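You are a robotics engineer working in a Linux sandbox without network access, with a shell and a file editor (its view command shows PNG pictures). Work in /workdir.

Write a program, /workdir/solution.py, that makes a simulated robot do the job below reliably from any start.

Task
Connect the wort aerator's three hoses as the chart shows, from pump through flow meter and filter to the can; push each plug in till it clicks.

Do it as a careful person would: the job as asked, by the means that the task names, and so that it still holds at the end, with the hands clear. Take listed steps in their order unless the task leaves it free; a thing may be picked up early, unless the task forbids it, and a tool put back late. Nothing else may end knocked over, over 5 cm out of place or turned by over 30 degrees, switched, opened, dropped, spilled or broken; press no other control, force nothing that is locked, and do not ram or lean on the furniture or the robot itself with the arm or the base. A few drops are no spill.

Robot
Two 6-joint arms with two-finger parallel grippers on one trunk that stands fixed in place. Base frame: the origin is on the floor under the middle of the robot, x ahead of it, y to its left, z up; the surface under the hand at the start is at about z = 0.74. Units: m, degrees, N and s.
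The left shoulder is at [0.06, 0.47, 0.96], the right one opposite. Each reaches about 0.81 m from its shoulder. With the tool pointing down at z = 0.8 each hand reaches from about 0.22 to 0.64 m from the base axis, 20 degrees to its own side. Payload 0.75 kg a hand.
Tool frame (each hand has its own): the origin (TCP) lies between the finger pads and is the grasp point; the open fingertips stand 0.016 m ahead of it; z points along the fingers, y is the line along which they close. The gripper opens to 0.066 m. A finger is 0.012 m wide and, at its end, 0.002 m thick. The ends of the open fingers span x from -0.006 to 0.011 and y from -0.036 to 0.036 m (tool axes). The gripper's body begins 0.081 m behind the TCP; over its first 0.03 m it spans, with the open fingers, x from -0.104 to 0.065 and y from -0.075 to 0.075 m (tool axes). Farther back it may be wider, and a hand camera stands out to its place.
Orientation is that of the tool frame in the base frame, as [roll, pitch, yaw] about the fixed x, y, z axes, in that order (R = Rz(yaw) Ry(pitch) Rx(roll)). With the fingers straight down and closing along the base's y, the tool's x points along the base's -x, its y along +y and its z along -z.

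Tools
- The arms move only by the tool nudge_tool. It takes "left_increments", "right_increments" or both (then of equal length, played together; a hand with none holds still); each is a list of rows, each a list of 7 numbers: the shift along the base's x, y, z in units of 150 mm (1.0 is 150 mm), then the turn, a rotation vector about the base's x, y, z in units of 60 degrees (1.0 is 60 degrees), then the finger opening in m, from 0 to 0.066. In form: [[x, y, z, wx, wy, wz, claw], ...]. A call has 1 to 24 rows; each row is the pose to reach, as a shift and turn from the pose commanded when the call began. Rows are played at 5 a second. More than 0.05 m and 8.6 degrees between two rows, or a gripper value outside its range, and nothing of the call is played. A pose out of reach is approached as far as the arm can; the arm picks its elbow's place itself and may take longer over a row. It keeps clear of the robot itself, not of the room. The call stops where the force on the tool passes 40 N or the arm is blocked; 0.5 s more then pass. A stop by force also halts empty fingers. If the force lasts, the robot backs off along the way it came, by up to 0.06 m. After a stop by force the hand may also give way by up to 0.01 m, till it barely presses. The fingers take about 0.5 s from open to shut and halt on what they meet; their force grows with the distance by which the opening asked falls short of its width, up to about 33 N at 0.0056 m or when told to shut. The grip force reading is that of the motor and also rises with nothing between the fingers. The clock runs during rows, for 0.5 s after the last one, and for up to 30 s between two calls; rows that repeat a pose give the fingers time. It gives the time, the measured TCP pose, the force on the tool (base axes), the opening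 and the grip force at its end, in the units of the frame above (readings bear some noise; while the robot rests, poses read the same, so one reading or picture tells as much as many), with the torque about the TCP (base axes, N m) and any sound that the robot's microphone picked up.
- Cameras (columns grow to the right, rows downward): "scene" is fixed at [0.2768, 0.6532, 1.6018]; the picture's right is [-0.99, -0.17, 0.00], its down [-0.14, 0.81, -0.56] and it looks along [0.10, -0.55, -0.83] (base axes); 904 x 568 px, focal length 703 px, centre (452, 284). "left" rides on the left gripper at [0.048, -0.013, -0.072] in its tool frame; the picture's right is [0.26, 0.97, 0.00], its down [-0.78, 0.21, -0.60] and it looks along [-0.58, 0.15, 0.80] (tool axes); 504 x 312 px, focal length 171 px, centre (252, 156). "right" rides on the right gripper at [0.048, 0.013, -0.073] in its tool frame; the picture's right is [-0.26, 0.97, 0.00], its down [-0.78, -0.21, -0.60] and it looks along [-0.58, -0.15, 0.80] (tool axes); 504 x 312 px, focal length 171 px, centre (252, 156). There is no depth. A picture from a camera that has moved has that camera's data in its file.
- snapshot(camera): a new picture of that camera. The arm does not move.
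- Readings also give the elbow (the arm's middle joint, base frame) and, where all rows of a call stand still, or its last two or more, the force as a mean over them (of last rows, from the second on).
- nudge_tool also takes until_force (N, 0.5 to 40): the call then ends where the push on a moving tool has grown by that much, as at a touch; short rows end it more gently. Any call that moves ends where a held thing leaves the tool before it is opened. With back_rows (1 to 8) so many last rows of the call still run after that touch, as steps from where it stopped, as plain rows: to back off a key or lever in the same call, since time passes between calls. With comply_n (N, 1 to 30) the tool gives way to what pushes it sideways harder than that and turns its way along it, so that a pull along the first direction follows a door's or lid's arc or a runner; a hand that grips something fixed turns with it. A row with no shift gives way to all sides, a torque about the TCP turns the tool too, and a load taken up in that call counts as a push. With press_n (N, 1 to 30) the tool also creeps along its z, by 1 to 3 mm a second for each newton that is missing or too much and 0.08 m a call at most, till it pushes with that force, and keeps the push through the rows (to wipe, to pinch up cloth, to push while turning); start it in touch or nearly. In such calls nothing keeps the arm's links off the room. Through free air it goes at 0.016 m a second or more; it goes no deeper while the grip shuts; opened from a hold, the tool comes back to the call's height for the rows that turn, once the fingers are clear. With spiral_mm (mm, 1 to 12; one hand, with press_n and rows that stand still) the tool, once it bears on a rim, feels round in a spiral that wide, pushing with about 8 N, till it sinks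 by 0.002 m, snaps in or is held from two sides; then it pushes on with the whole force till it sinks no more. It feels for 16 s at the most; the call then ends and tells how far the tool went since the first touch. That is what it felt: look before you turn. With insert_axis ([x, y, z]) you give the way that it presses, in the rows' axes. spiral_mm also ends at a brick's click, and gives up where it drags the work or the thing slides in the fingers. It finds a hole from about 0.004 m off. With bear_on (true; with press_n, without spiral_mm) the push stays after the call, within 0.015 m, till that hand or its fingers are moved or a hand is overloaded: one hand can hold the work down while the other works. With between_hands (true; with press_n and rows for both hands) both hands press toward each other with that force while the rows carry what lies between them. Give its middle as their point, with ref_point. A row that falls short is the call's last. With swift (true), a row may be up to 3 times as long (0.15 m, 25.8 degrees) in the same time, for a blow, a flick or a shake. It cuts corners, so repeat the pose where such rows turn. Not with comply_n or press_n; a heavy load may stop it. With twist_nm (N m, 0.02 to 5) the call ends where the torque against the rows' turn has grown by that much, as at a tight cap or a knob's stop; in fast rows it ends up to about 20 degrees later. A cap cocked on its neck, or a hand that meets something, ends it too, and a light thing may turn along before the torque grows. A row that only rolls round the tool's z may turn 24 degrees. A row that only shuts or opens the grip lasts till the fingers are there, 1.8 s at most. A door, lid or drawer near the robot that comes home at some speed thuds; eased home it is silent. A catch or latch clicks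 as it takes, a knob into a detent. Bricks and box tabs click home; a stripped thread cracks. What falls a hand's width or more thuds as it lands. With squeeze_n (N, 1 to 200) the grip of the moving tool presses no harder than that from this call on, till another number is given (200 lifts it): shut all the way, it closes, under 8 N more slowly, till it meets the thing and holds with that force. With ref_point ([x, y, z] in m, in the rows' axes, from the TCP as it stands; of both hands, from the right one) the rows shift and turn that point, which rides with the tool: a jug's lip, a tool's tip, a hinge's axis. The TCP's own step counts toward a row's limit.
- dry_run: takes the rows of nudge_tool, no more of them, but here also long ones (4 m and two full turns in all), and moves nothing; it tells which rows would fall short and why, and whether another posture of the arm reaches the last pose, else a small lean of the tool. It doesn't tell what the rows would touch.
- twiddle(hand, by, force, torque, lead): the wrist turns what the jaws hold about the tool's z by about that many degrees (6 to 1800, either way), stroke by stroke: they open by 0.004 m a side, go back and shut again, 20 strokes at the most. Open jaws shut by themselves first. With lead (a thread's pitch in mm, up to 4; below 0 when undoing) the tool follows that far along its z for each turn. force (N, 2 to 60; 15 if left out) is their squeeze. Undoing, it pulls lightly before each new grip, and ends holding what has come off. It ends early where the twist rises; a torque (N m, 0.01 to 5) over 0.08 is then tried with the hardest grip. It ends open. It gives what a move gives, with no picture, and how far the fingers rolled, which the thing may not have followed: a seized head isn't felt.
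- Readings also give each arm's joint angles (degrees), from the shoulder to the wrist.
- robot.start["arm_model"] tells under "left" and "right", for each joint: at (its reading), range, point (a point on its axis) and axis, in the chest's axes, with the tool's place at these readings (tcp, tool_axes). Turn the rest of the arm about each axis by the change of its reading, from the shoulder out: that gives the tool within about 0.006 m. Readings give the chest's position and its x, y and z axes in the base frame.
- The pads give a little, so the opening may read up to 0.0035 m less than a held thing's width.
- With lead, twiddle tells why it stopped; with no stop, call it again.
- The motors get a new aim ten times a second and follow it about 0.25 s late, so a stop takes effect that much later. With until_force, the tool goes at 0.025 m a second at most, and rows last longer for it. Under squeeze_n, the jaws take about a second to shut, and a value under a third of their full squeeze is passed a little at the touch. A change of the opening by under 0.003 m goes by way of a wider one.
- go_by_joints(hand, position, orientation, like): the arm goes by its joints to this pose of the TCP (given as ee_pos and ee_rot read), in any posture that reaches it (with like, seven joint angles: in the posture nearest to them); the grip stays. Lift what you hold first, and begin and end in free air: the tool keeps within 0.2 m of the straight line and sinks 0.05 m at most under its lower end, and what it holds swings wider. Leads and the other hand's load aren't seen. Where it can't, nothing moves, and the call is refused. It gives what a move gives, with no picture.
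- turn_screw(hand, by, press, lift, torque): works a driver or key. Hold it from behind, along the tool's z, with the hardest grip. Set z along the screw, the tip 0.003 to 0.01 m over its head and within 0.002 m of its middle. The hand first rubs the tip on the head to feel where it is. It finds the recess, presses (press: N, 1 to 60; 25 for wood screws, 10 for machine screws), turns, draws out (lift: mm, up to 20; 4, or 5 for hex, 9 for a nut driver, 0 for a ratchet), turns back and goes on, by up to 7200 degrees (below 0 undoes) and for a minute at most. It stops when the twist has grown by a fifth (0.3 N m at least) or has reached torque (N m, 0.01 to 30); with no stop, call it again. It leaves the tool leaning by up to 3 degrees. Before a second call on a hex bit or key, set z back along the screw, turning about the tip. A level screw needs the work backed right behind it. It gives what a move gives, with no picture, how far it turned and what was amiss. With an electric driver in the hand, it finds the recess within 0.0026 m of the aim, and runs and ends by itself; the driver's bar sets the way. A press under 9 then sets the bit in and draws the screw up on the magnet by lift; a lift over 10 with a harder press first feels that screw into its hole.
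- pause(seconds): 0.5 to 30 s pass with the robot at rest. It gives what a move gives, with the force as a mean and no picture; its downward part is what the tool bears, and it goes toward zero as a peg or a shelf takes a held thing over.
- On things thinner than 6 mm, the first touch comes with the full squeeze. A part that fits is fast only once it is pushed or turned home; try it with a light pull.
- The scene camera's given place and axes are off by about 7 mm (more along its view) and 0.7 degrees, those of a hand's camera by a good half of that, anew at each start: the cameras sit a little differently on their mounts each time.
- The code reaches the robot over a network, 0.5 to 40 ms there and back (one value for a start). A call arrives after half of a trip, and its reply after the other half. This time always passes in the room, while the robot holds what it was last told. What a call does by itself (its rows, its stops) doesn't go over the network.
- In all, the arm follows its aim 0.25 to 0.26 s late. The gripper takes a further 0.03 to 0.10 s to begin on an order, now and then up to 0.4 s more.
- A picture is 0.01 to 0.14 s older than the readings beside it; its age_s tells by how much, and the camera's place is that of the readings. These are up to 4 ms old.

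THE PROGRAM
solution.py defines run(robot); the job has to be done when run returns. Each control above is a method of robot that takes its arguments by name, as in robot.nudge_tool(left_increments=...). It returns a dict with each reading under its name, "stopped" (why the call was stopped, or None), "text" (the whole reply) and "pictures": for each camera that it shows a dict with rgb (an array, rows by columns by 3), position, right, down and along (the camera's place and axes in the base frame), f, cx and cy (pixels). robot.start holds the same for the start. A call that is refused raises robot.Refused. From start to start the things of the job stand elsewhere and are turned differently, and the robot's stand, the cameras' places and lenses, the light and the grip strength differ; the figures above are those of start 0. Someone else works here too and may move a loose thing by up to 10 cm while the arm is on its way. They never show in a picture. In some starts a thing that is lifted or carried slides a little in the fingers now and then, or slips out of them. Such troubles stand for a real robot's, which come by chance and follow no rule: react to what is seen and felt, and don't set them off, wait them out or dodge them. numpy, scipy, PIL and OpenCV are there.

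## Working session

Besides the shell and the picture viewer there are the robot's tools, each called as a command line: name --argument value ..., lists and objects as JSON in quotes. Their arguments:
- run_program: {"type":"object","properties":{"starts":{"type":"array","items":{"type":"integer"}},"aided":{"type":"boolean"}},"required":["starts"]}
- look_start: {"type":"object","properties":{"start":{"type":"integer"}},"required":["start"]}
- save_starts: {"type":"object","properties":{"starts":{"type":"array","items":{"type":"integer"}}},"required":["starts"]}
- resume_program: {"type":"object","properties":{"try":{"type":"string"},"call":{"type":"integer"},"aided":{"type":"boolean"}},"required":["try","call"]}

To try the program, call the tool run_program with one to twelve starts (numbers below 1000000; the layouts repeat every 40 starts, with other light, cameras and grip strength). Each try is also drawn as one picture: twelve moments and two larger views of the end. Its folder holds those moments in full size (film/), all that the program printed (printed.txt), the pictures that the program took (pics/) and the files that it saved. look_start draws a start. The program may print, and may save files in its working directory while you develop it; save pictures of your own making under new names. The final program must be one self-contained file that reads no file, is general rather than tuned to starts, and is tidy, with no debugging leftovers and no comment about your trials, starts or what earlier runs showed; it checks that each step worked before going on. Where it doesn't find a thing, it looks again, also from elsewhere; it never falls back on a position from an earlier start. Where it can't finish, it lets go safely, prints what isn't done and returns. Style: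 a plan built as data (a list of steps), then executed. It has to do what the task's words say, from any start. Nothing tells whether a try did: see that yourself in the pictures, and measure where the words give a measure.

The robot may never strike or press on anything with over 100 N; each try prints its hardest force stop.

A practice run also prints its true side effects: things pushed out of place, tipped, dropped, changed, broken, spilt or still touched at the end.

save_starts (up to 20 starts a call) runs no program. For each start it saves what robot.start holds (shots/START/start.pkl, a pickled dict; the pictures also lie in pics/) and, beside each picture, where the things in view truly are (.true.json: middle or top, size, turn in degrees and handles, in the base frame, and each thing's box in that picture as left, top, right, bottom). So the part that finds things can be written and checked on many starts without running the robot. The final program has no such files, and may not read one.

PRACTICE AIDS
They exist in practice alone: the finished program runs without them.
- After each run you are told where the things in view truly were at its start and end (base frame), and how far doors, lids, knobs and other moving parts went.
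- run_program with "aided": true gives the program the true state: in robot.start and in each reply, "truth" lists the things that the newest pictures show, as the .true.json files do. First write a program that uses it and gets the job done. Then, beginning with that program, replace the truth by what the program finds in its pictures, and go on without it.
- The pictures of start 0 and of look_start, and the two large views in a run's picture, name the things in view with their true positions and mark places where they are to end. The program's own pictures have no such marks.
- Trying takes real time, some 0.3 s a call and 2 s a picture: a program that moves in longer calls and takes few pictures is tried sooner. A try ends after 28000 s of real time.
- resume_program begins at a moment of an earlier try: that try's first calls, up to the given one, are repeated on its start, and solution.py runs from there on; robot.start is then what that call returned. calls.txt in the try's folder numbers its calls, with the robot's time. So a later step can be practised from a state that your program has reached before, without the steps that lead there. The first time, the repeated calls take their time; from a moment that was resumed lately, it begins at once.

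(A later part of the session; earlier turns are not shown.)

```bash
cd /workdir && cat src/f_job.py src/g_job.py
```

```text
# ---------------------------------------------------------------- the job

class Job:
    # Views of the row: (distance from it, offset along it, height), then heading and tilt.
    SURVEY = (((0.17, 0.25, 0.16), 0, 38), ((0.12, 0.21, 0.11), 25, 32),
              ((0.12, 0.20, 0.10), -15, 48), ((0.17, 0.09, 0.15), 0, 28),
              ((0.12, 0.06, 0.11), 0, 42))
    SECOND_SURVEY = (((0.15, 0.36, 0.13), 0, 45), ((0.14, 0.28, 0.10), 0, 50),
                     ((0.14, 0.14, 0.10), 0, 50), ((0.16, 0.0, 0.12), -15, 45))
    # Views of the bench: places as above, then tilt.
    SCAN = (((0.24, 0.24, 0.32), 8), ((0.17, 0.11, 0.23), 15), ((0.17, 0.36, 0.21), 20),
            ((0.25, 0.09, 0.21), 0), ((0.25, 0.29, 0.21), 0), ((0.15, 0.24, 0.14), 25))
    # How `match_plug` searches for a plug in the fingers, and for one in a socket.
    IN_FINGERS = (0.009, 0.006, 0, 0.42), (13, 21, 1, 33), (0.003, 0.001, 0.0004, 0.06)
    IN_SOCKET = (0.009, 0, 0.002, 0), (19, 1, 5, 1), (0.02, 0.0002, 0.001, 0.01)

    def __init__(self, robot):
        self.left, self.right = self.arms = Arm(robot, "left"), Arm(robot, "right")
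        self.rig = Rig()
        self.hoses = {}  # the colour of the hose for each socket
        self.tried = {socket: [] for socket in SOCKETS}  # where its plug has been reached for
        self.laid = {socket: [] for socket in SOCKETS}  # where its plug has been moved to
        self.allowed_gap = dict.fromkeys(SOCKETS, -np.inf)  # how far out its plug may seem to stand

    # ------------------------------------------------------------ getting about

    def other(self, arm):
        return self.right if arm is self.left else self.left

    def arm_for(self, socket):
        return self.left if self.rig.ys[socket] > self.rig.middle else self.right

    def free(self, arm, pose, opening=None):
        """Whether a pose is within reach and clear of the devices."""
        return arm.ease(pose) > 0 and self.rig.clearance(pose, opening or arm.span) > 0

    def travel(self, arm, goal, step=0.04, rest=2):
        """Goes to a pose by the first of several ways that keeps off the devices."""
        start = arm.pose

        def drawn_back(pose):
            return np.r_[min(pose[0][0], self.rig.face_x - 0.11), pose[0][1:]], pose[1]

        middle = (drawn_back(start)[0] + drawn_back(goal)[0]) / 2
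        turned = arm.path(start, goal)
        upright = (middle + 0.02 * Z, tool_axes(tool_angles(turned[len(turned) // 2][1])[0], 0))
        inward = ((upright[0] + [0.3, arm.side * 0.25, middle[2]]) / 2, upright[1])
        ways = [[], [drawn_back(goal)], [drawn_back(start)], [drawn_back(start), drawn_back(goal)]]
        ways += [way for via in (upright, inward)
                 for way in ([via], [drawn_back(start), via, drawn_back(goal)])]
        ease = min(0, arm.ease(start), arm.ease(goal)) - 2
        room = min(0.005, *(self.rig.clearance(p, arm.span) for p in (start, goal))) - 0.002
        for way in ways:
            stops = [start, *way, goal]
            if all(arm.ease(pose) > ease and self.rig.clearance(pose, arm.span) > room
                   for leg in zip(stops, stops[1:]) for pose in arm.path(*leg, step=0.02)):
                for via in way:
                    arm.move(via, step, rest=0)
                return arm.move(goal, step, rest)
        raise Trouble(f"the {arm.name} arm has no clear way")

    def park(self, arm):
        home = np.array([0.22, arm.side * 0.38, 1.03])
        if np.linalg.norm(arm.pose[0] - home) > 0.04:
            self.travel(arm, (home, tool_axes(0, 0)), rest=0)

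    def use(self, arm):
        """Gets the other arm out of the way."""
        self.park(self.other(arm))

    def look_from(self, arm, position, heading, tilt):
        """A picture from a place, with the hand rolled as the wrist needs; None if out of reach."""
        for roll in (0, 10, -10, 20, -20, 30):
            pose = np.array(position), tool_axes(arm.side * heading, tilt, arm.side * roll)
            if arm.ease(pose) > 8 and self.free(arm, pose):
                self.use(arm)
                self.travel(arm, pose)
                return arm.look()
        return None

    # ------------------------------------------------------------ the survey

    def find_row(self):
        """Roughly, the distance of the row of sockets and the middle of it."""
        mouths, looks = [], []
        for x, y, z, tilt in ((0.29, 0.2, 0.98, 32), (0.3, 0.3, 0.92, 42), (0.32, 0.12, 0.92, 42)):
            for arm in self.arms:
                view = self.look_from(arm, (x, arm.side * y, z), 0, tilt)
                if view:
                    looks.append((view, find_sockets(view, np.arange(*ROW_RANGE, 0.05))))
                    mouths += [view.meet(pixel, 2, SOCKET_Z) for pixel in looks[-1][1]]
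            face_x = np.median([m[0] for m in mouths] or [0])
            ys = [m[1] for m in mouths if abs(m[0] - face_x) < 0.05]
            if len(ys) >= 5 and np.ptp(ys) > 0.35:
                return face_x, (max(ys) + min(ys)) / 2, looks
        raise Trouble("the sockets are not in sight")

    def survey(self):
        """Locates and names the six sockets, from further places if the first do not do."""
        for arm in self.arms:
            arm.grip(WIDE)
        self.rig.face_x, middle, looks = self.find_row()
        face_xs = self.rig.face_x + np.array([-0.025, 0, 0.025])
        for places in (self.SURVEY, self.SECOND_SURVEY):
            for arm in self.arms[::-1]:
                for (back, offset, height), heading, tilt in places:
                    place = (self.rig.face_x - back, middle + arm.side * offset, BENCH_Z + height)
                    view = self.look_from(arm, place, heading, tilt)
                    if view:
                        looks.append((view, find_sockets(view, face_xs)))
            heels = {arm: find_heels([view for view, _ in looks if view.arm is arm])
                     for arm in self.arms}
            if self.rig.measure(looks, heels):
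                return True
        raise Trouble("the six sockets could not all be made out")

    # ------------------------------------------------------------ finding plugs

    @property
    def bench(self):
        """The x and y ranges in which the hoses may lie."""
        ys = self.rig.ys.values()
        return (0.1, self.rig.face_x + 0.07), (min(ys) - 0.3, max(ys) + 0.33)

    def loose_plugs(self, view):
        colours = [colour for colour in HUES if len(self.rig.anchors(colour)) < 2]
        seats = [view.meet(view.project(self.rig.seat(socket)), 2, LYING_Z)
                 for socket in self.rig.seated]
        return [plug for plug in find_plugs(view, colours, *self.bench)
                if all(distance(plug.centre, seat) > 0.025 for seat in seats)]

    def sighting(self, view, plugs, own):
        """One of the plugs in a view, with the other plugs and hoses as things in the way."""
        outline = grid(np.linspace(-0.02, 0.02, 9), (-0.007, 0, 0.007), 0).reshape(-1, 3)
        loose = [plug.centre + outline @ [plug.axis, np.cross(Z, plug.axis), Z]
                 for plug in plugs if distance(plug.centre, own.centre) > 0.012]
        fast = [self.rig.seat(socket) - np.outer(np.arange(0, 0.07, 0.005), X)
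                for socket in self.rig.seated]
        for colour in HUES.keys() - {own.colour}:
            anchors = self.rig.anchors(colour)
            kind = fast if anchors else loose
            kind.append(whole_arc(hose_points(view, colour, *self.bench), anchors))
        nothing = np.zeros((0, 3))
        return Sighting([view], own, np.vstack([nothing, *loose]), np.vstack([nothing, *fast]))

    def scan(self, arm):
        """Yields views of an arm's half of the bench, each from another place, with their plugs."""
        for (back, offset, height), tilt in self.SCAN:
            arm.grip(WIDE)
            view = self.look_from(arm, (self.rig.face_x - back, self.rig.middle + arm.side * offset,
                                        BENCH_Z + height), 0, tilt)
            if view:
                yield view, self.loose_plugs(view)

    def choose_hoses(self):
        """The hose that lies nearest to the devices goes in first, so that no other covers it."""
        nearest = dict.fromkeys(HUES, 0.0)
        for arm in self.arms:
            for _, plugs in islice(self.scan(arm), 1):
                for plug in plugs:
                    nearest[plug.colour] = max(nearest[plug.colour], plug.centre[0])
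        for ends, colour in zip(CHART, sorted(nearest, key=nearest.get, reverse=True)):
            self.hoses.update(dict.fromkeys(ends, colour))
        return True

    def search(self, socket):
        """Sights the loose plug of a socket's hose that is nearest to it; None if none shows."""
        arm, colour, found = self.arm_for(socket), self.hoses[socket], []
        for scout in (arm, self.other(arm)):
            for view, plugs in self.scan(scout):
                found += [(view, plugs, plug) for plug in plugs if plug.colour == colour]
                if found:
                    view, plugs, plug = max(found, key=lambda f: arm.side * f[2].centre[1])
                    on_this_side = arm.side * (plug.centre[1] - self.rig.middle) > 0
                    if on_this_side or scout is not arm or self.rig.anchors(colour):
                        return self.sighting(view, plugs, plug)
        return None

    def look_again(self, arm, earlier):
        """A close look at a plug that has been sighted from farther off."""
        view, sought = arm.look(), earlier.plug
        plugs = self.loose_plugs(view)
        same = [plug for plug in plugs
                if plug.colour == sought.colour and distance(plug.centre, sought.centre) < 0.15]
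        if not same:
            raise Trouble(f"the {sought.colour} plug is no longer where it was")
        now = self.sighting(view, plugs, min(same, key=lambda p: distance(p.centre, sought.centre)))
        farther = np.linalg.norm(earlier.loose - now.plug.centre, axis=1) > 0.04
        return replace(now, loose=np.concatenate([earlier.loose[farther], now.loose]),
                       fast=earlier.fast)

    def look_across(self, earlier):
        """Adds the other arm's view, for what the fingers or the picture's edge have hidden."""
        for view, plugs in self.scan(self.other(earlier.views[0].arm)):
            now = self.sighting(view, plugs, earlier.plug)
            return Sighting(earlier.views + now.views, earlier.plug,
                            np.r_[earlier.loose, now.loose], np.r_[earlier.fast, now.fast])
        return earlier

    # ------------------------------------------------------------ taking hold

    def possible(self, grip):
        """Whether the hand can get down to a grip without touching the robot or a device."""
        position, axes = grip.pose()
        return (position + axes @ PALM)[0] > PLATFORM_X and all(
            self.free(grip.arm, grip.pose(raised), grip.opening) for raised in (0, 0.025, 0.05))

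    def tries_at(self, socket, point):
        return sum(distance(point, tried) < 0.015 for tried in self.tried[socket])

    def working_grip(self, socket, sighting):
        """A grip with which the plug can be pushed home. Loose hoses are avoided at first."""
        grips = barrel_grips(self.arm_for(socket), sighting.plug,
                             range(-32, 33, 8), range(-18, 19, 6), [GRIP_TILT])
        tries = self.tries_at(socket, sighting.plug.centre)
        crowded = len(self.tried[socket]) >= 3 and not tries
        return next((grip for grip in grips
                     if tries < 2 and grip.avoids(sighting.fast, 0.005)
                     and (grip.avoids(sighting.loose) or crowded and grip.opening < 0.03)
                     and self.possible(grip)), None)

    def hover(self, grip):
        """Brings the open fingers over a grip."""
        arm = grip.arm
        self.use(arm)
        position, axes = grip.pose(0.05)
        above = position + 0.04 * Z, axes
        arm.opening = grip.opening
        if distance(arm.pose[0], position) > 0.04 and self.free(arm, above, grip.opening):
            self.travel(arm, above, rest=0)
        self.travel(arm, (position, axes))

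    def take(self, grip):
        """Goes down from over a grip, shuts the fingers and checks that they hold."""
        arm = grip.arm
        arm.load, arm.opening = grip, grip.opening
        arm.settle(grip.pose(0.02), 0.0012, tries=3)
        if arm.touch_down(grip.landing(grip.opening)) > 0.0065:
            raise Trouble(f"the {arm.name} fingers came down on something")
        if abs(grip.roll) > 10:  # a rolled hand has to sink further as its fingers close
            for opening in np.arange(grip.opening - 0.007, 2 * grip.radius + 0.003, -0.007):
                arm.grip(opening, GENTLE_SQUEEZES[0])
                arm.touch_down(grip.landing(opening))
        arm.shut_on(grip.radius)
        held = grip.plug.moved(inverted(arm.pose))
        arm.held = Plug(held.colour, held.centre * [1, 0, 1], unit(held.axis * [1, 0, 1]))

    def lift(self, arm, height):
        """Takes what is held away from the sockets and the bench's edge, and up to a height."""
        position, axes = arm.pose
        x = np.clip(position[0], self.rig.face_x - SAFE_DEPTH + 0.03, self.rig.face_x - 0.08)
        if abs(x - position[0]) > 0.02:
            rise = 0.015 if x < position[0] else 0.03
            self.travel(arm, (np.r_[x, position[1], position[2] + rise], axes), step=0.015, rest=0)
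        self.travel(arm, (np.r_[x, position[1], height], axes), step=0.025, rest=0)

    def set_down(self, grip):
        self.travel(grip.arm, grip.pose(0.05), step=0.025, rest=1)
        grip.arm.move(grip.pose(0.004), step=0.02, rest=1, touching=True)
        self.let_go(grip.arm)

    def let_go(self, arm):
        """Opens the fingers and draws them off upward."""
        arm.grip(arm.opening or min(arm.width + 0.012, WIDE))
        arm.held = arm.load = None
        position, axes = arm.pose
        away = -finger_direction(axes) - 0.2 * axes[:, 2]
        arm.move((position + 0.025 * away, axes), step=0.02, rest=0)
        arm.move((position + 0.045 * away + 0.02 * Z, axes), rest=0)

    # ------------------------------------------------------------ moving a plug to a better place

    def free_places(self, socket, sighting):
        """Places in front of a socket where its plug is easily picked up, the handiest first.

        A move toward the bench's edge counts against a place if it sweeps other hoses along,
        and so does having laid the plug there before: its hose may spring back from there.
        """
        arm, plug, places = self.arm_for(socket), sighting.plug, []
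        least = min(0.03 + 0.012 * len(self.tried[socket]), 0.09)
        anchors = self.rig.anchors(plug.colour)
        sweeps = np.any(sighting.loose[:, 0] < plug.centre[0])
        for back, aside, heading in product(np.arange(0.07, 0.2, 0.02),
                                            np.arange(-0.08, 0.23, 0.02), (0, 25, 50, 75)):
            centre = np.r_[self.rig.mouth(socket)[:2] + [-back, arm.side * aside], LYING_Z]
            place = Plug(plug.colour, centre, level(arm.side * heading))
            grips = islice(barrel_grips(arm, place, [0], [0, 10, -10], [GRIP_TILT]), 0, None, 2)
            if (distance(centre, plug.centre) > least and back + 0.08 * place.axis[0] < SAFE_DEPTH
                    and all(distance(centre, anchor) < HOSE_LENGTH - 0.09 for anchor in anchors)
                    and any(arm.ease(grip.pose()) > 6 and self.possible(grip) for grip in grips)):
                room = sighting.room_at(centre - 0.01 * place.axis)
                way = distance(centre, plug.centre) + 0.08 * distance(place.axis, plug.axis)
                outward = max(plug.centre[0] - centre[0], 0)
                again = sum(distance(centre, earlier) < 0.06 for earlier in self.laid[socket])
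                places.append((way + 2.5 * sweeps * outward - 8 * room + 0.1 * again, place))
        return [place for _, place in sorted(places, key=lambda p: p[0])]

    def rough_grips(self, socket, sighting, seen):
        """Any grips on a plug or on its hose that will do to move it, the most promising first."""
        def drawbacks(grip):
            return (self.tries_at(socket, grip.point)
                    + 12 * distance(grip.point, sighting.plug.centre)
                    + 0.5 * (not grip.avoids(sighting.fast, 0.008))
                    + 3 * (not grip.avoids(sighting.fast, 0.002))
                    + 1.2 * (not grip.avoids(sighting.loose)))

        arms = sorted(self.arms, key=lambda arm: distance(arm.shoulder, sighting.plug.centre))
        grips = [grip for grip in hose_grips(arms, sighting) if grip.avoids(sighting.fast, 0.002)]
        for arm, along in product(arms, (-0.0035, 0.005) if seen else ()):
            grips += barrel_grips(arm, sighting.plug, (0, 15, -15, 30, -30), (0, 12, -12, 24, -24),
                                  (10, 28, -15), along)
        return sorted(grips, key=drawbacks)

    def moves(self, grip, sighting, places, pulls):
        """Where a grip may put its load down: safe on the bench, and with no hose stretched.

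        Fingers that may have a plugged-in hose between them go only a little way aside. Those
        that hold a hose never cross a plugged-in one: it would be lifted and wrap round them.
        """
        moves = []
        if not grip.avoids(sighting.fast, 0.002):
            aside = grip.shifted([0.055], 0, (90, -90, 112, -112, 60, -60, 30, -30))
            moves += sorted((laid for laid in aside if laid.point[0] < self.rig.face_x - 0.055),
                            key=lambda laid: -sighting.room_at(laid.point))
        elif distance(grip.point, grip.plug.centre) < 0.11:
            moves += map(grip.at, places)
        if grip.radius == HOSE_RADIUS:
            away = heading_of(grip.point - grip.plug.centre)
            moves += [pulled for pulled in grip.shifted(pulls, away, (0, 25, -25, 50, -50))
                      if all(distance(pulled.point, anchor) < distance(grip.point, anchor) + 0.02
                             for anchor in self.rig.anchors(grip.plug.colour))]
            moves = [laid for laid in moves if not crosses(sighting.fast, grip.point, laid.point)]
        nearest = min(self.rig.face_x - SAFE_DEPTH, grip.point[0])
        return (laid for laid in moves if laid.point[0] > nearest and self.possible(laid))

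    def shift(self, socket, sighting, seen=True):
        """Moves a plug that cannot be picked up properly where it lies, if there is a way."""
        grips = self.rough_grips(socket, sighting, seen)
        places = self.free_places(socket, sighting) if seen else []
        pulls = [0.08] if seen else [0.24, 0.2, 0.16, 0.12, 0.08]
        for count in (12, 100):
            for grip in islice(filter(self.possible, grips), 30):
                for laid in self.moves(grip, sighting, places[:count], pulls):
                    self.tried[socket].append(grip.point)
                    self.hover(grip)
                    self.take(grip)
                    self.lift(grip.arm, BENCH_Z + 0.06)
                    self.set_down(laid)
                    self.laid[socket].append(laid.plug.centre)
                    return True
        return False

    def draw_out(self, socket):
        """Pulls at the hose of a plug that is out of sight or reach, where most of it shows."""
        colour, edge_x = self.hoses[socket], self.rig.face_x - BENCH_DEPTH
        looks = [(hose_points(view, colour, (edge_x, self.rig.face_x), self.bench[1]), view, plugs)
                 for arm in self.arms for view, plugs in islice(self.scan(arm), 1)]
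        if all(len(hose) < 100 for hose, _, _ in looks):
            raise Trouble(f"the {colour} hose is not in sight")
        hose, view, plugs = max(looks, key=lambda look: len(look[0]))
        plug = hidden_plug(colour, hose, self.arm_for(socket).side, edge_x)
        if not self.shift(socket, self.sighting(view, plugs, plug), seen=False):
            self.tried[socket].append(plug.centre)
            raise Trouble(f"the {colour} plug lies where neither hand can take it")

    def pick_up(self, socket):
        """Takes up the plug for a socket, or else moves it; tells whether it is held."""
        sighting = self.search(socket)
        grip = sighting and self.working_grip(socket, sighting)
        for _ in range(3):
            if not grip:
                break
            try:
                self.hover(grip)
                sighting = self.look_again(grip.arm, sighting)
            except Trouble:
                self.tried[socket].append(grip.point)
                raise
            planned, grip = grip, self.working_grip(socket, sighting)
            if grip and distance(grip.point, planned.point) < 0.02:
                self.tried[socket].append(grip.point)
                self.take(grip)
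                self.lift(grip.arm, CARRY_Z)
                return True
        if not sighting or not self.shift(socket, self.look_across(sighting)):
            self.draw_out(socket)
        return False

    # ------------------------------------------------------------ plugging in

    def aim(self, arm, socket):
        """The hand's pose with its plug home in a socket, rolled as wrist and devices allow."""
        tilt = np.degrees(np.arctan2(arm.held.axis[2], -arm.held.axis[0]))
        tip, poses = arm.held.centre + PLUG_TIP * arm.held.axis, []
        for extra, roll in product((0, 2, -2, 4), range(-35, 36, 5)):
            axes = tool_axes(0, tilt + extra, roll)
            position = self.rig.seat(socket) + PLUG_TIP * X - axes @ tip
            ease = min(arm.ease((position - back * X, axes)) for back in (0, 0.05, 0.11))
            room = self.rig.clearance((position, axes), arm.width, fingers=False)
            if ease > 0 and room > -0.003:
                merit = min(ease, 14) + 1000 * min(room, 0.004) - 0.15 * abs(roll) - 2 * abs(extra)
                poses.append((merit, (position, axes)))
        if not poses:
            raise Trouble(f"the plug sits askew in the {arm.name} fingers")
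        return max(poses, key=lambda p: p[0])[1]

    def measure_held(self, arm, socket):
        """Looks, in front of a socket, at how the plug sits in the fingers: it may have slid."""
        position, axes = self.aim(arm, socket)
        _, tilt, roll = tool_angles(axes)
        gate = position + [-0.11, 0, 0.005], tool_axes(0, tilt - 8, roll)
        if distance(arm.pose[0][1:], position[1:]) > 0.03:
            self.travel(arm, (np.r_[gate[0][:2], CARRY_Z], gate[1]), step=0.025, rest=0)
        arm.move(gate, step=0.025)
        view = arm.look()
        seen, shown = match_plug(view, arm.held.moved(view.hand), view.hand[1][:, 1],
                                 (*REAR_EDGES, FRONT_EDGE), self.IN_FINGERS)
        if shown[0] < 0.2 or seen.tail_shows(view, seen.colour, 0.008) < 0.5:
            raise Trouble(f"the plug does not show in the {arm.name} fingers")
        arm.held = seen.moved(inverted(view.hand))

    def press(self, arm, socket, seated):
        """Pushes the held plug ever harder, and lightly after its click; tells if it went in."""
        position, axes = seated
        arm.sounds.clear()
        with suppress(Trouble):
            if arm.pose[0][0] < position[0] - 0.012:
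                arm.move((position - 0.010 * X, axes), step=0.005, rest=1, touching=True, push=0.3)
            for force in (1.5, 3, 4.5, 6, 7.5):
                clicked, ahead = "snap" in arm.sounds, np.r_[arm.pose[0][0] + 0.004, position[1:]]
                arm.move((ahead, axes), step=0.01, touching=True, push=2 if clicked else force)
                short = position - arm.pose[0]
                on_rim = force >= 3 and short[0] > 0.0105
                astray = short[0] < -0.008 or np.linalg.norm(short[1:]) > 0.006
                if clicked or on_rim or astray:
                    break
        entered = "snap" in arm.sounds or arm.pose[0][0] > position[0] - 0.007
        if entered:
            self.rig.seated[socket], arm.held = arm.held.colour, None
            arm.move(arm.pose, step=0.02, rest=1, touching=True)
        if "snap" in arm.sounds:
            self.allowed_gap[socket] = 0.004
        return entered

    def insert(self, socket):
        """Tries the likeliest places of the socket's bore in turn until the held plug goes in."""
        arm = self.arm_for(socket)
        offsets = grid(0, *[np.arange(-0.006, 0.0061, 0.0005)] * 2).reshape(-1, 3)
        catches = np.linalg.norm(offsets[:, None] - offsets, axis=2) < 0.0018
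        chance = np.exp(-np.sum(offsets ** 2, axis=1) / (2 * 0.002 ** 2))
        for _ in range(7):
            self.measure_held(arm, socket)
            position, axes = self.aim(arm, socket)
            target = position + offsets[np.argmax(catches @ chance)]
            arm.move((target - 0.05 * X, axes), step=0.025)
            for back in (0.03, 0.021, 0.0185, 0.016):
                arm.move((target - back * X, axes), step=0.02, rest=1)
                if back < 0.03 and distance(arm.pose[0][1:], target[1:]) < 0.001:
                    break
            tried = (arm.pose[0] - position) * [0, 1, 1]
            if self.press(arm, socket, (target, axes)):
                return self.let_go(arm)
            chance *= 1 - 0.7 * np.exp(-(np.linalg.norm(offsets - tried, axis=1) / 0.002) ** 4)
            drawn_back = np.r_[position[0] - 0.04, arm.pose[0][1:]]
            arm.move((drawn_back, axes), step=0.02, rest=1, touching=True)
        raise Trouble("the plug does not find the bore")

    def gap(self, socket):
        """How far the plug in a socket is seen to stand out from its seat."""
        arm, seat = self.arm_for(socket), self.rig.seat(socket)
        expected = Plug(self.rig.seated[socket], seat - 0.005 * X, X)
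        for back, height, tilt in ((0.035, 0.07, 27), (0.05, 0.085, 32), (0.08, 0.06, 40)):
            view = self.look_from(arm, seat + [-back, 0, height], 0, tilt)
            if view:
                seen, shown = match_plug(view, expected, Y, REAR_EDGES, self.IN_SOCKET)
                if shown[0] > 0.25 and shown[3] > 0.35:
                    return seat[0] - seen.centre[0] - 0.0007
        del self.rig.seated[socket]
        self.allowed_gap[socket] = -np.inf
        raise Trouble("no plug shows in the socket")

    def push_on(self, socket, gap):
        """Takes a fresh hold of a plug that is not all the way in, and pushes again."""
        arm = self.arm_for(socket)
        plug = Plug(self.rig.seated[socket], LYING_Z * Z, X)
        straight = next(barrel_grips(arm, plug, [0], [0], [GRIP_TILT]))
        arm.grip(straight.opening)
        arm.held = straight.plug.moved(inverted(straight.pose()))
        position, axes = self.aim(arm, socket)
        start, down = position - gap * X, finger_direction(axes)
        self.travel(arm, (start - 0.05 * down, axes))
        arm.settle((start - 0.02 * down, axes), 0.001, tries=3)
        arm.settle((start, axes), 0.0008)
        arm.shut_on(PLUG_RADIUS)
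        self.allowed_gap[socket] = 0.0012
        self.press(arm, socket, (position, axes))
        self.let_go(arm)

    # ------------------------------------------------------------ steps

    def connect(self, socket):
        """Does the next thing that a socket needs; tells whether its plug is seen to be home."""
        if socket not in self.rig.seated:
            if not self.pick_up(socket):
                return False
            self.insert(socket)
        gap = self.gap(socket)
        if gap > self.allowed_gap[socket]:
            self.push_on(socket, gap)
            return False
        self.allowed_gap[socket] = min(self.allowed_gap[socket], max(gap, -0.001) + 0.0012)
        return True

    def recover(self):
        """Puts back whatever is carried and takes the hands off the bench."""
        for arm in self.arms:
            with suppress(Trouble):
                if arm.held and arm.load and arm.width > 0.002:
                    self.lift(arm, max(arm.pose[0][2], BENCH_Z + 0.06))
                    self.set_down(arm.load)
            with suppress(Trouble):
                if not arm.opening or arm.pose[0][2] < CARRY_Z:
                    self.let_go(arm)

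    def withdraw(self):
        for arm in self.arms:
            self.park(arm)
        return True


# ---------------------------------------------------------------- the plan

@dataclass
class Step:
    """Something to get done: `action` is tried again until it reports success."""
    name: str
    action: object
    arguments: tuple = ()
    tries: int = 3


CHART_ORDER = [socket for ends in CHART for socket in ends]
PLAN = [
    Step("find the sockets", Job.survey),
    Step("choose a hose for each link", Job.choose_hoses),
    *(Step(f"plug into {socket}", Job.connect, (socket,), 20) for socket in CHART_ORDER),
    *(Step(f"check {socket} again", Job.connect, (socket,), 12) for socket in CHART_ORDER),
    Step("take the hands away", Job.withdraw),
]


def carry_out(job, step):
    """Gives up after the step's tries, or when one and the same trouble keeps coming."""
    troubles = Counter()
    for _ in range(step.tries):
        try:
            if step.action(job, *step.arguments):
                return True
            troubles.clear()
        except Trouble as trouble:
            print(f"{step.name}: {trouble}")
            job.recover()
            troubles[str(trouble)] += 1
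            if troubles[str(trouble)] == 6:
                break
    return False


def run(robot):
    job = Job(robot)
    for number, step in enumerate(PLAN):
        if not carry_out(job, step):
            carry_out(job, PLAN[-1])
            print("Not done:", "; ".join(left.name for left in PLAN[number:-1] or [step]))
            return
    print("All six plugs are home.")
```

```bash
cd /workdir && cat src/a_head.py src/b_arm.py
```

```text
"""Connects the wort aerator's three hoses with two arms and their hand cameras.

The sockets are surveyed first; they also calibrate both arms. Then each plug is found,
picked up, measured in the fingers and pushed home until it clicks. Units: m and degrees.
"""
from collections import Counter
from contextlib import suppress
from dataclasses import dataclass, replace
from itertools import islice, product

import cv2
import numpy as np
from scipy import ndimage
from scipy.optimize import least_squares
from scipy.spatial import ConvexHull
from scipy.spatial.transform import Rotation
from scipy.special import expit

X, Y, Z = np.eye(3)
BENCH_Z = 0.74
# From the sockets toward the robot: how far the bench goes, and how far things are safe on it.
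BENCH_DEPTH, SAFE_DEPTH = 0.26, 0.22

# A plug, along its axis from its middle toward its tip: (place, radius).
PLUG_RADIUS = 0.008
BARREL = ((-0.0215, 0.005), (-0.0175, PLUG_RADIUS), (0.0095, PLUG_RADIUS))
SLEEVE = ((-0.0295, 0.0035), (-0.0215, 0.0035))
NIPPLE = ((0.0095, 0.0042), (0.0215, 0.0042))
# The edges that it shows from behind: places, radius, angles round it, weight, what lies inside.
REAR_EDGES = (([-0.0232], 0.0037, np.linspace(-90, 90, 9), 0.7, "hose"),
              ([-0.03, -0.028, -0.026], 0.0036, [-90, 90], 0.3, "hose"),
              ([-0.0185], 0.0082, [-130, -115, -100, -85, 85, 100, 115, 130], 0.7, "any"),
              ([-0.012, 0.002, 0.007], 0.0082, [-84, 84], 0.3, "any"))
FRONT_EDGE = ([0.0095], 0.0076, np.linspace(-50, 50, 11), 1, "white")
PLUG_TIP, PLUG_SHOULDER = 0.0215, 0.0095
LYING_Z = BENCH_Z + PLUG_RADIUS
HOSE_RADIUS, HOSE_LENGTH = 0.003, 0.47
# Hose colours as (log red/green, log blue/green), relative to the bench.
HUES = {"blue": (-0.3, 0.55), "yellow": (0.3, -1.1), "red": (1.0, -0.1)}

# The sockets stand in a row, facing the robot.
ROW_RANGE = 0.42, 0.68  # the x between which the row is looked for
SOCKET_Z, SOCKET_LENGTH, PAIR_SPACING = BENCH_Z + 0.05, 0.022, 0.07
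SOCKETS = ("pump OUT", "filter IN", "filter OUT", "meter IN", "meter OUT", "can AIR")
CHART = (("pump OUT", "meter IN"), ("meter OUT", "filter IN"), ("filter OUT", "can AIR"))
# The blocks of each device: (depth from, depth to, half width, height), from its front.
DEVICES = {
    "pump": ((0, 0.095, 0.048, 0.106),),
    "filter": ((0, 0.066, 0.06, 0.111), (0.003, 0.063, 0.03, 0.19)),
    "meter": ((0, 0.055, 0.06, 0.106), (0.015, 0.045, 0.022, 0.215)),
    "can": ((0, 0.16, 0.025, 0.18), (0.004, 0.15, 0.045, 0.18), (0.014, 0.14, 0.063, 0.19),
            (0.032, 0.12, 0.078, 0.2), (0.04, 0.12, 0.05, 0.27)),
}

# The gripper, in its own frame.
WIDE, GRIP_TILT, CARRY_Z = 0.066, 32, BENCH_Z + 0.095
GENTLE_SQUEEZES, FULL_SQUEEZE = (7, 15), 200  # N
HEEL, TOE = np.array([0.0105, 0, 0.016]), np.array([-0.006, 0, 0.016])
FINGERTIP, PALM = np.array([0.002, 0, 0.0195]), np.array([-0.016, 0, -0.082])
# Down at the bench, the robot's own platform keeps the palm ahead of this x.
PLATFORM_X = 0.258


class Trouble(Exception):
    """A step did not work."""


# ---------------------------------------------------------------- geometry

def unit(vector):
    return np.asarray(vector, float) / np.linalg.norm(vector)


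def distance(first, second):
    return np.linalg.norm(first - second)


def commonest(values, within):
    """The value that most of the others lie close to."""
    return min(values, key=lambda value: np.minimum(abs(np.subtract(values, value)), within).sum())


def inverted(pose):
    return -pose[0] @ pose[1], pose[1].T


def turn(vector):
    """The matrix of a rotation vector, in radians."""
    return Rotation.from_rotvec(vector).as_matrix()


def turn_vector(matrix):
    return Rotation.from_matrix(matrix).as_rotvec()


def wrap(radians):
    return (radians + np.pi) % (2 * np.pi) - np.pi


def level(heading):
    """The level direction with a heading."""
    return np.array([np.cos(np.radians(heading)), np.sin(np.radians(heading)), 0.0])


def heading_of(direction):
    return np.degrees(np.arctan2(direction[1], direction[0]))


def tool_axes(heading, tilt, roll=0.0):
    """Fingers down, facing `heading`, tipped forward by `tilt` and rolled about the heading."""
    lean = Rotation.from_euler("ZXY", [heading, roll, -tilt], degrees=True)
    return lean.as_matrix() @ np.diag([-1.0, 1.0, -1.0])


def tool_angles(axes):
    """The heading, tilt and roll that `tool_axes` takes."""
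    lean = Rotation.from_matrix(axes @ np.diag([-1.0, 1.0, -1.0]))
    heading, roll, pitch = lean.as_euler("ZXY", degrees=True)
    return np.array([heading, -pitch, roll])


def finger_direction(axes):
    """The way down between the fingers, whatever the hand's tilt."""
    heading, _, roll = tool_angles(axes)
    return tool_axes(heading, 0, roll)[:, 2]


def grid(xs, ys, zs):
    return np.squeeze(np.stack(np.meshgrid(xs, ys, zs, indexing="ij"), -1))


def hand_outline(opening):
    """Points on the outside of the hand: those of the fingers, and those of its body."""
    cells = grid(np.linspace(0, 1, 4), [0, 0.5, 1], np.linspace(0, 0.084, 8))
    width, thickness, length = cells.reshape(-1, 3).T
    finger = np.transpose([-0.006 - 0.33 * length + width * (0.017 + 0.55 * length),
                           opening / 2 + thickness * (0.003 + 0.41 * length), 0.016 - length])
    body = [*product((-0.035, 0.025), np.linspace(-0.075, 0.075, 7), (-0.085, -0.11)),
            *product((-0.06, -0.085, -0.104), (-0.021, 0, 0.021), (-0.098,)),
            *product((-0.112,), (-0.021, 0, 0.021), (-0.118, -0.14)),
            *product((0.069,), (-0.025, 0.025), (-0.072, -0.09)),
            *product((-0.035, 0.035), (-0.04, 0.04), (-0.16, -0.2))]
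    return np.concatenate([finger, finger * [1, -1, 1]]), np.array(body)


# ---------------------------------------------------------------- arms

class Arm:
    """One arm. Poses are (position, axes), true as far as the arm is calibrated."""

    JOINT_AXES = (Z, Y, Y, X, Y, X)
    WRIST_TO_TOOL = np.array([[0, 0, 1.0], [0, 1, 0], [-1, 0, 0]])
    FRICTION = np.radians([0.08, 0.68, 0.38, 0.15, 0.2, 0.15])
    STIFFNESS = np.array([43, 265, 227, 10, 37, 10.4])
    # How far readings may be off: the joints, the arm's foot, the camera's place and axes.
    ERROR_SPREAD = np.r_[np.radians([0.7, 0.4, 0.4, 2.5, 2, 2.5]), [0.005] * 6,
                         np.radians([0.4] * 3)]

    def __init__(self, robot, name):
        self.robot, self.name, self.side = robot, name, 1 if name == "left" else -1
        model, chest = robot.start["arm_model"][name], robot.start["chest position"]
        chain = np.array([*(model["point"][i] for i in (1, 3, 5)), model["tcp"]]) + chest
        self.shoulder = chain[0]
        self.upper, self.fore, self.hand = np.linalg.norm(np.diff(chain, axis=0), axis=1)
        self.errors = np.zeros(len(self.ERROR_SPREAD))
        self.opening = WIDE
        self.sounds = []
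        self.held = None  # the plug in the fingers, in the tool frame
        self.load = None  # the grip with which something was taken off the bench
        self.note(robot.start)
        self.sent = self.forward(self.read)
        self.sag, self.slack = np.zeros(6), np.zeros(6)  # how far the joints trail: load, friction

    def note(self, reply):
        """Takes in the readings of a reply."""
        axes = Rotation.from_euler("xyz", reply[self.name + "_ee_rot"], degrees=True).as_matrix()
        self.read = self.inverse(np.array(reply[self.name + "_ee_pos"]), axes)
        self.width = reply[self.name + "_grip_width"]
        if reply.get("heard"):
            self.sounds.append(str(reply["heard"]))

    def forward(self, joints):
        """The tool's pose at one or more sets of joint angles, in radians."""
        position, axes = self.shoulder, np.eye(3)
        lengths = (0, self.upper, self.fore, 0, self.hand, 0)
        for axis, angle, length in zip(self.JOINT_AXES, np.transpose(joints), lengths):
            axes = axes @ turn(np.multiply.outer(angle, axis))
            position = position + length * axes[..., 0]
        return position, axes @ self.WRIST_TO_TOOL

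    def inverse(self, position, axes):
        wrist = position - self.hand * axes[:, 2] - self.shoulder
        span = np.clip(np.linalg.norm(wrist), 0.05, self.upper + self.fore - 1e-6)
        waist, dip = np.arctan2(wrist[1], wrist[0]), np.arctan2(-wrist[2], np.hypot(*wrist[:2]))
        rise = np.arccos((self.upper ** 2 + span ** 2 - self.fore ** 2) / (2 * self.upper * span))
        drop = np.arccos((self.fore ** 2 + span ** 2 - self.upper ** 2) / (2 * self.fore * span))
        forearm = Rotation.from_euler("ZY", [waist, dip + drop]).as_matrix()
        bend = Rotation.from_matrix(forearm.T @ axes @ self.WRIST_TO_TOOL.T)
        return np.r_[waist, dip - rise, rise + drop, bend.as_euler("XYX")]

    def true_pose(self, joints, errors):
        position, axes = self.forward(joints + errors[:6])
        return position + errors[6:9], axes

    @property
    def pose(self):
        return self.true_pose(self.read, self.errors)

    @property
    def span(self):
        """How far apart the fingers are, or are about to be."""
        return max(self.opening, self.width)

    def joints_for(self, pose):
        return self.inverse(pose[0] - self.errors[6:9], pose[1]) - self.errors[:6]

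    def ease(self, pose):
        """Degrees to spare before the elbow or the wrist is straight, or a joint at its end."""
        _, shoulder, elbow, twist, bend, roll = np.degrees(self.joints_for(pose))
        return min(elbow - 22, 150 - elbow, shoulder + 150, bend - 12, 120 - bend,
                   160 - abs(twist), 170 - abs(roll))

    def path(self, start, end, step=0.04):
        """Poses along the straight way, with a gentle start and stop."""
        angles = np.array([tool_angles(start[1]), tool_angles(end[1])])
        angles[:, 0] = (angles[:, 0] + 40 * self.side + 180) % 360 - 180 - 40 * self.side
        shift, swing = end[0] - start[0], angles[1] - angles[0]
        bound = np.linalg.norm(swing[1:]) + abs(swing[0])
        count = int(np.ceil(1.5 * max(np.linalg.norm(shift) / step, bound / 8, 0.5)))
        shares = [3 * t * t - 2 * t ** 3 for t in np.arange(1, count + 1) / count]
        return [(start[0] + s * shift, tool_axes(*(angles[0] + s * swing))) for s in shares]

    def play(self, poses, **options):
        """Sends commanded poses; gives the reason if the robot stopped short of them."""
        for first in range(0, len(poses), 24):
            part = poses[first:first + 24]
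            rows = [[*(position - self.sent[0]) / 0.15,
                     *turn_vector(axes @ self.sent[1].T) / np.radians(60), self.opening]
                    for position, axes in part]
            try:
                reply = self.robot.nudge_tool(**{self.name + "_increments": rows}, **options)
            except self.robot.Refused as refusal:
                return str(refusal)
            self.note(reply)
            self.sent = part[-1]
            if reply["stopped"] or "out of reach" in reply["text"]:
                self.sent = self.forward(self.read)
                return reply["stopped"] or "out of reach"
        return None

    def wind_up(self, joints, force):
        """How far the soft joints give when the held plug pushes with a force."""
        position, axes = self.forward(joints + 1e-5 * np.r_[np.zeros((1, 6)), np.eye(6)])
        points = position + axes @ (self.held.centre + PLUG_SHOULDER * self.held.axis)
        return (points[1:] - points[0]) @ force / 1e-5 / self.STIFFNESS

    def move(self, pose, step=0.04, rest=2, touching=False, push=0):
        """Goes straight to a pose, allowing for the sag and the friction of the joints."""
        before, goal = self.read, self.joints_for(pose)
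        way = wrap(goal - before)
        slack = np.where(abs(way) > np.radians(0.06), self.FRICTION * np.sign(way), self.slack)
        if push:
            goal = goal + self.wind_up(goal, push * X)
        poses = self.path(self.sent, self.forward(goal + self.sag + slack), step)
        stopped = self.play(poses + poses[-1:] * rest)
        if stopped:
            raise Trouble(f"the {self.name} arm stopped: {stopped}")
        moved, lag = wrap(self.read - before), wrap(self.inverse(*self.sent) - self.read)
        self.slack = np.where(abs(moved) > np.radians(0.12), self.FRICTION * np.sign(moved),
                              np.clip(lag - self.sag, -self.FRICTION, self.FRICTION))
        if rest and not touching:
            self.sag = lag - self.slack

    def settle(self, pose, tolerance, tries=5):
        """Moves to a pose and corrects until the position is within a tolerance on each axis."""
        for _ in range(tries):
            self.move(pose, step=0.02, rest=1)
            if np.all(abs(self.pose[0] - pose[0]) <= tolerance):
                break

    def touch_down(self, pose):
        """Sets the fingertips on the bench without pressing; gives how far above it they stay.

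        Friction may hold the hand up short of the bench, so it is given a second push.
        """
        above = 0
        for pushes in (1, 2):
            self.move((pose[0] - above * Z, pose[1]), step=0.012, rest=1, touching=True)
            above = self.pose[0][2] - pose[0][2]
            if not 0.003 < above < 0.01:
                break
        if above > 0.001:
            self.play([(self.sent[0] + pushes * above * Z, self.sent[1])] * 2)
        return above

    def grip(self, opening, squeeze=FULL_SQUEEZE):
        if opening != self.opening or not opening:
            self.opening = opening
            if all(self.play([self.sent] * 4, squeeze_n=squeeze) for _ in range(3)):
                raise Trouble(f"the {self.name} fingers keep being stopped")

    def shut_on(self, radius):
        """Shuts the fingers and checks that a round thing of that radius is between them.

        They feel for it gently first: a hard pinch would shoot a neighbouring plug away.
        """
        for squeeze in GENTLE_SQUEEZES:
            self.grip(0.0, squeeze)
            if self.width < 2 * radius + 0.005:
                self.grip(self.width + 0.004)
                self.grip(0.0)
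                break
        if not 2 * radius - 0.0035 < self.width < 2 * radius + 0.0005:
            raise Trouble(f"the {self.name} fingers shut on {1000 * self.width:.1f} mm")

    def look(self):
        return View(self.robot.snapshot(camera=self.name)["pictures"][self.name], self)
```

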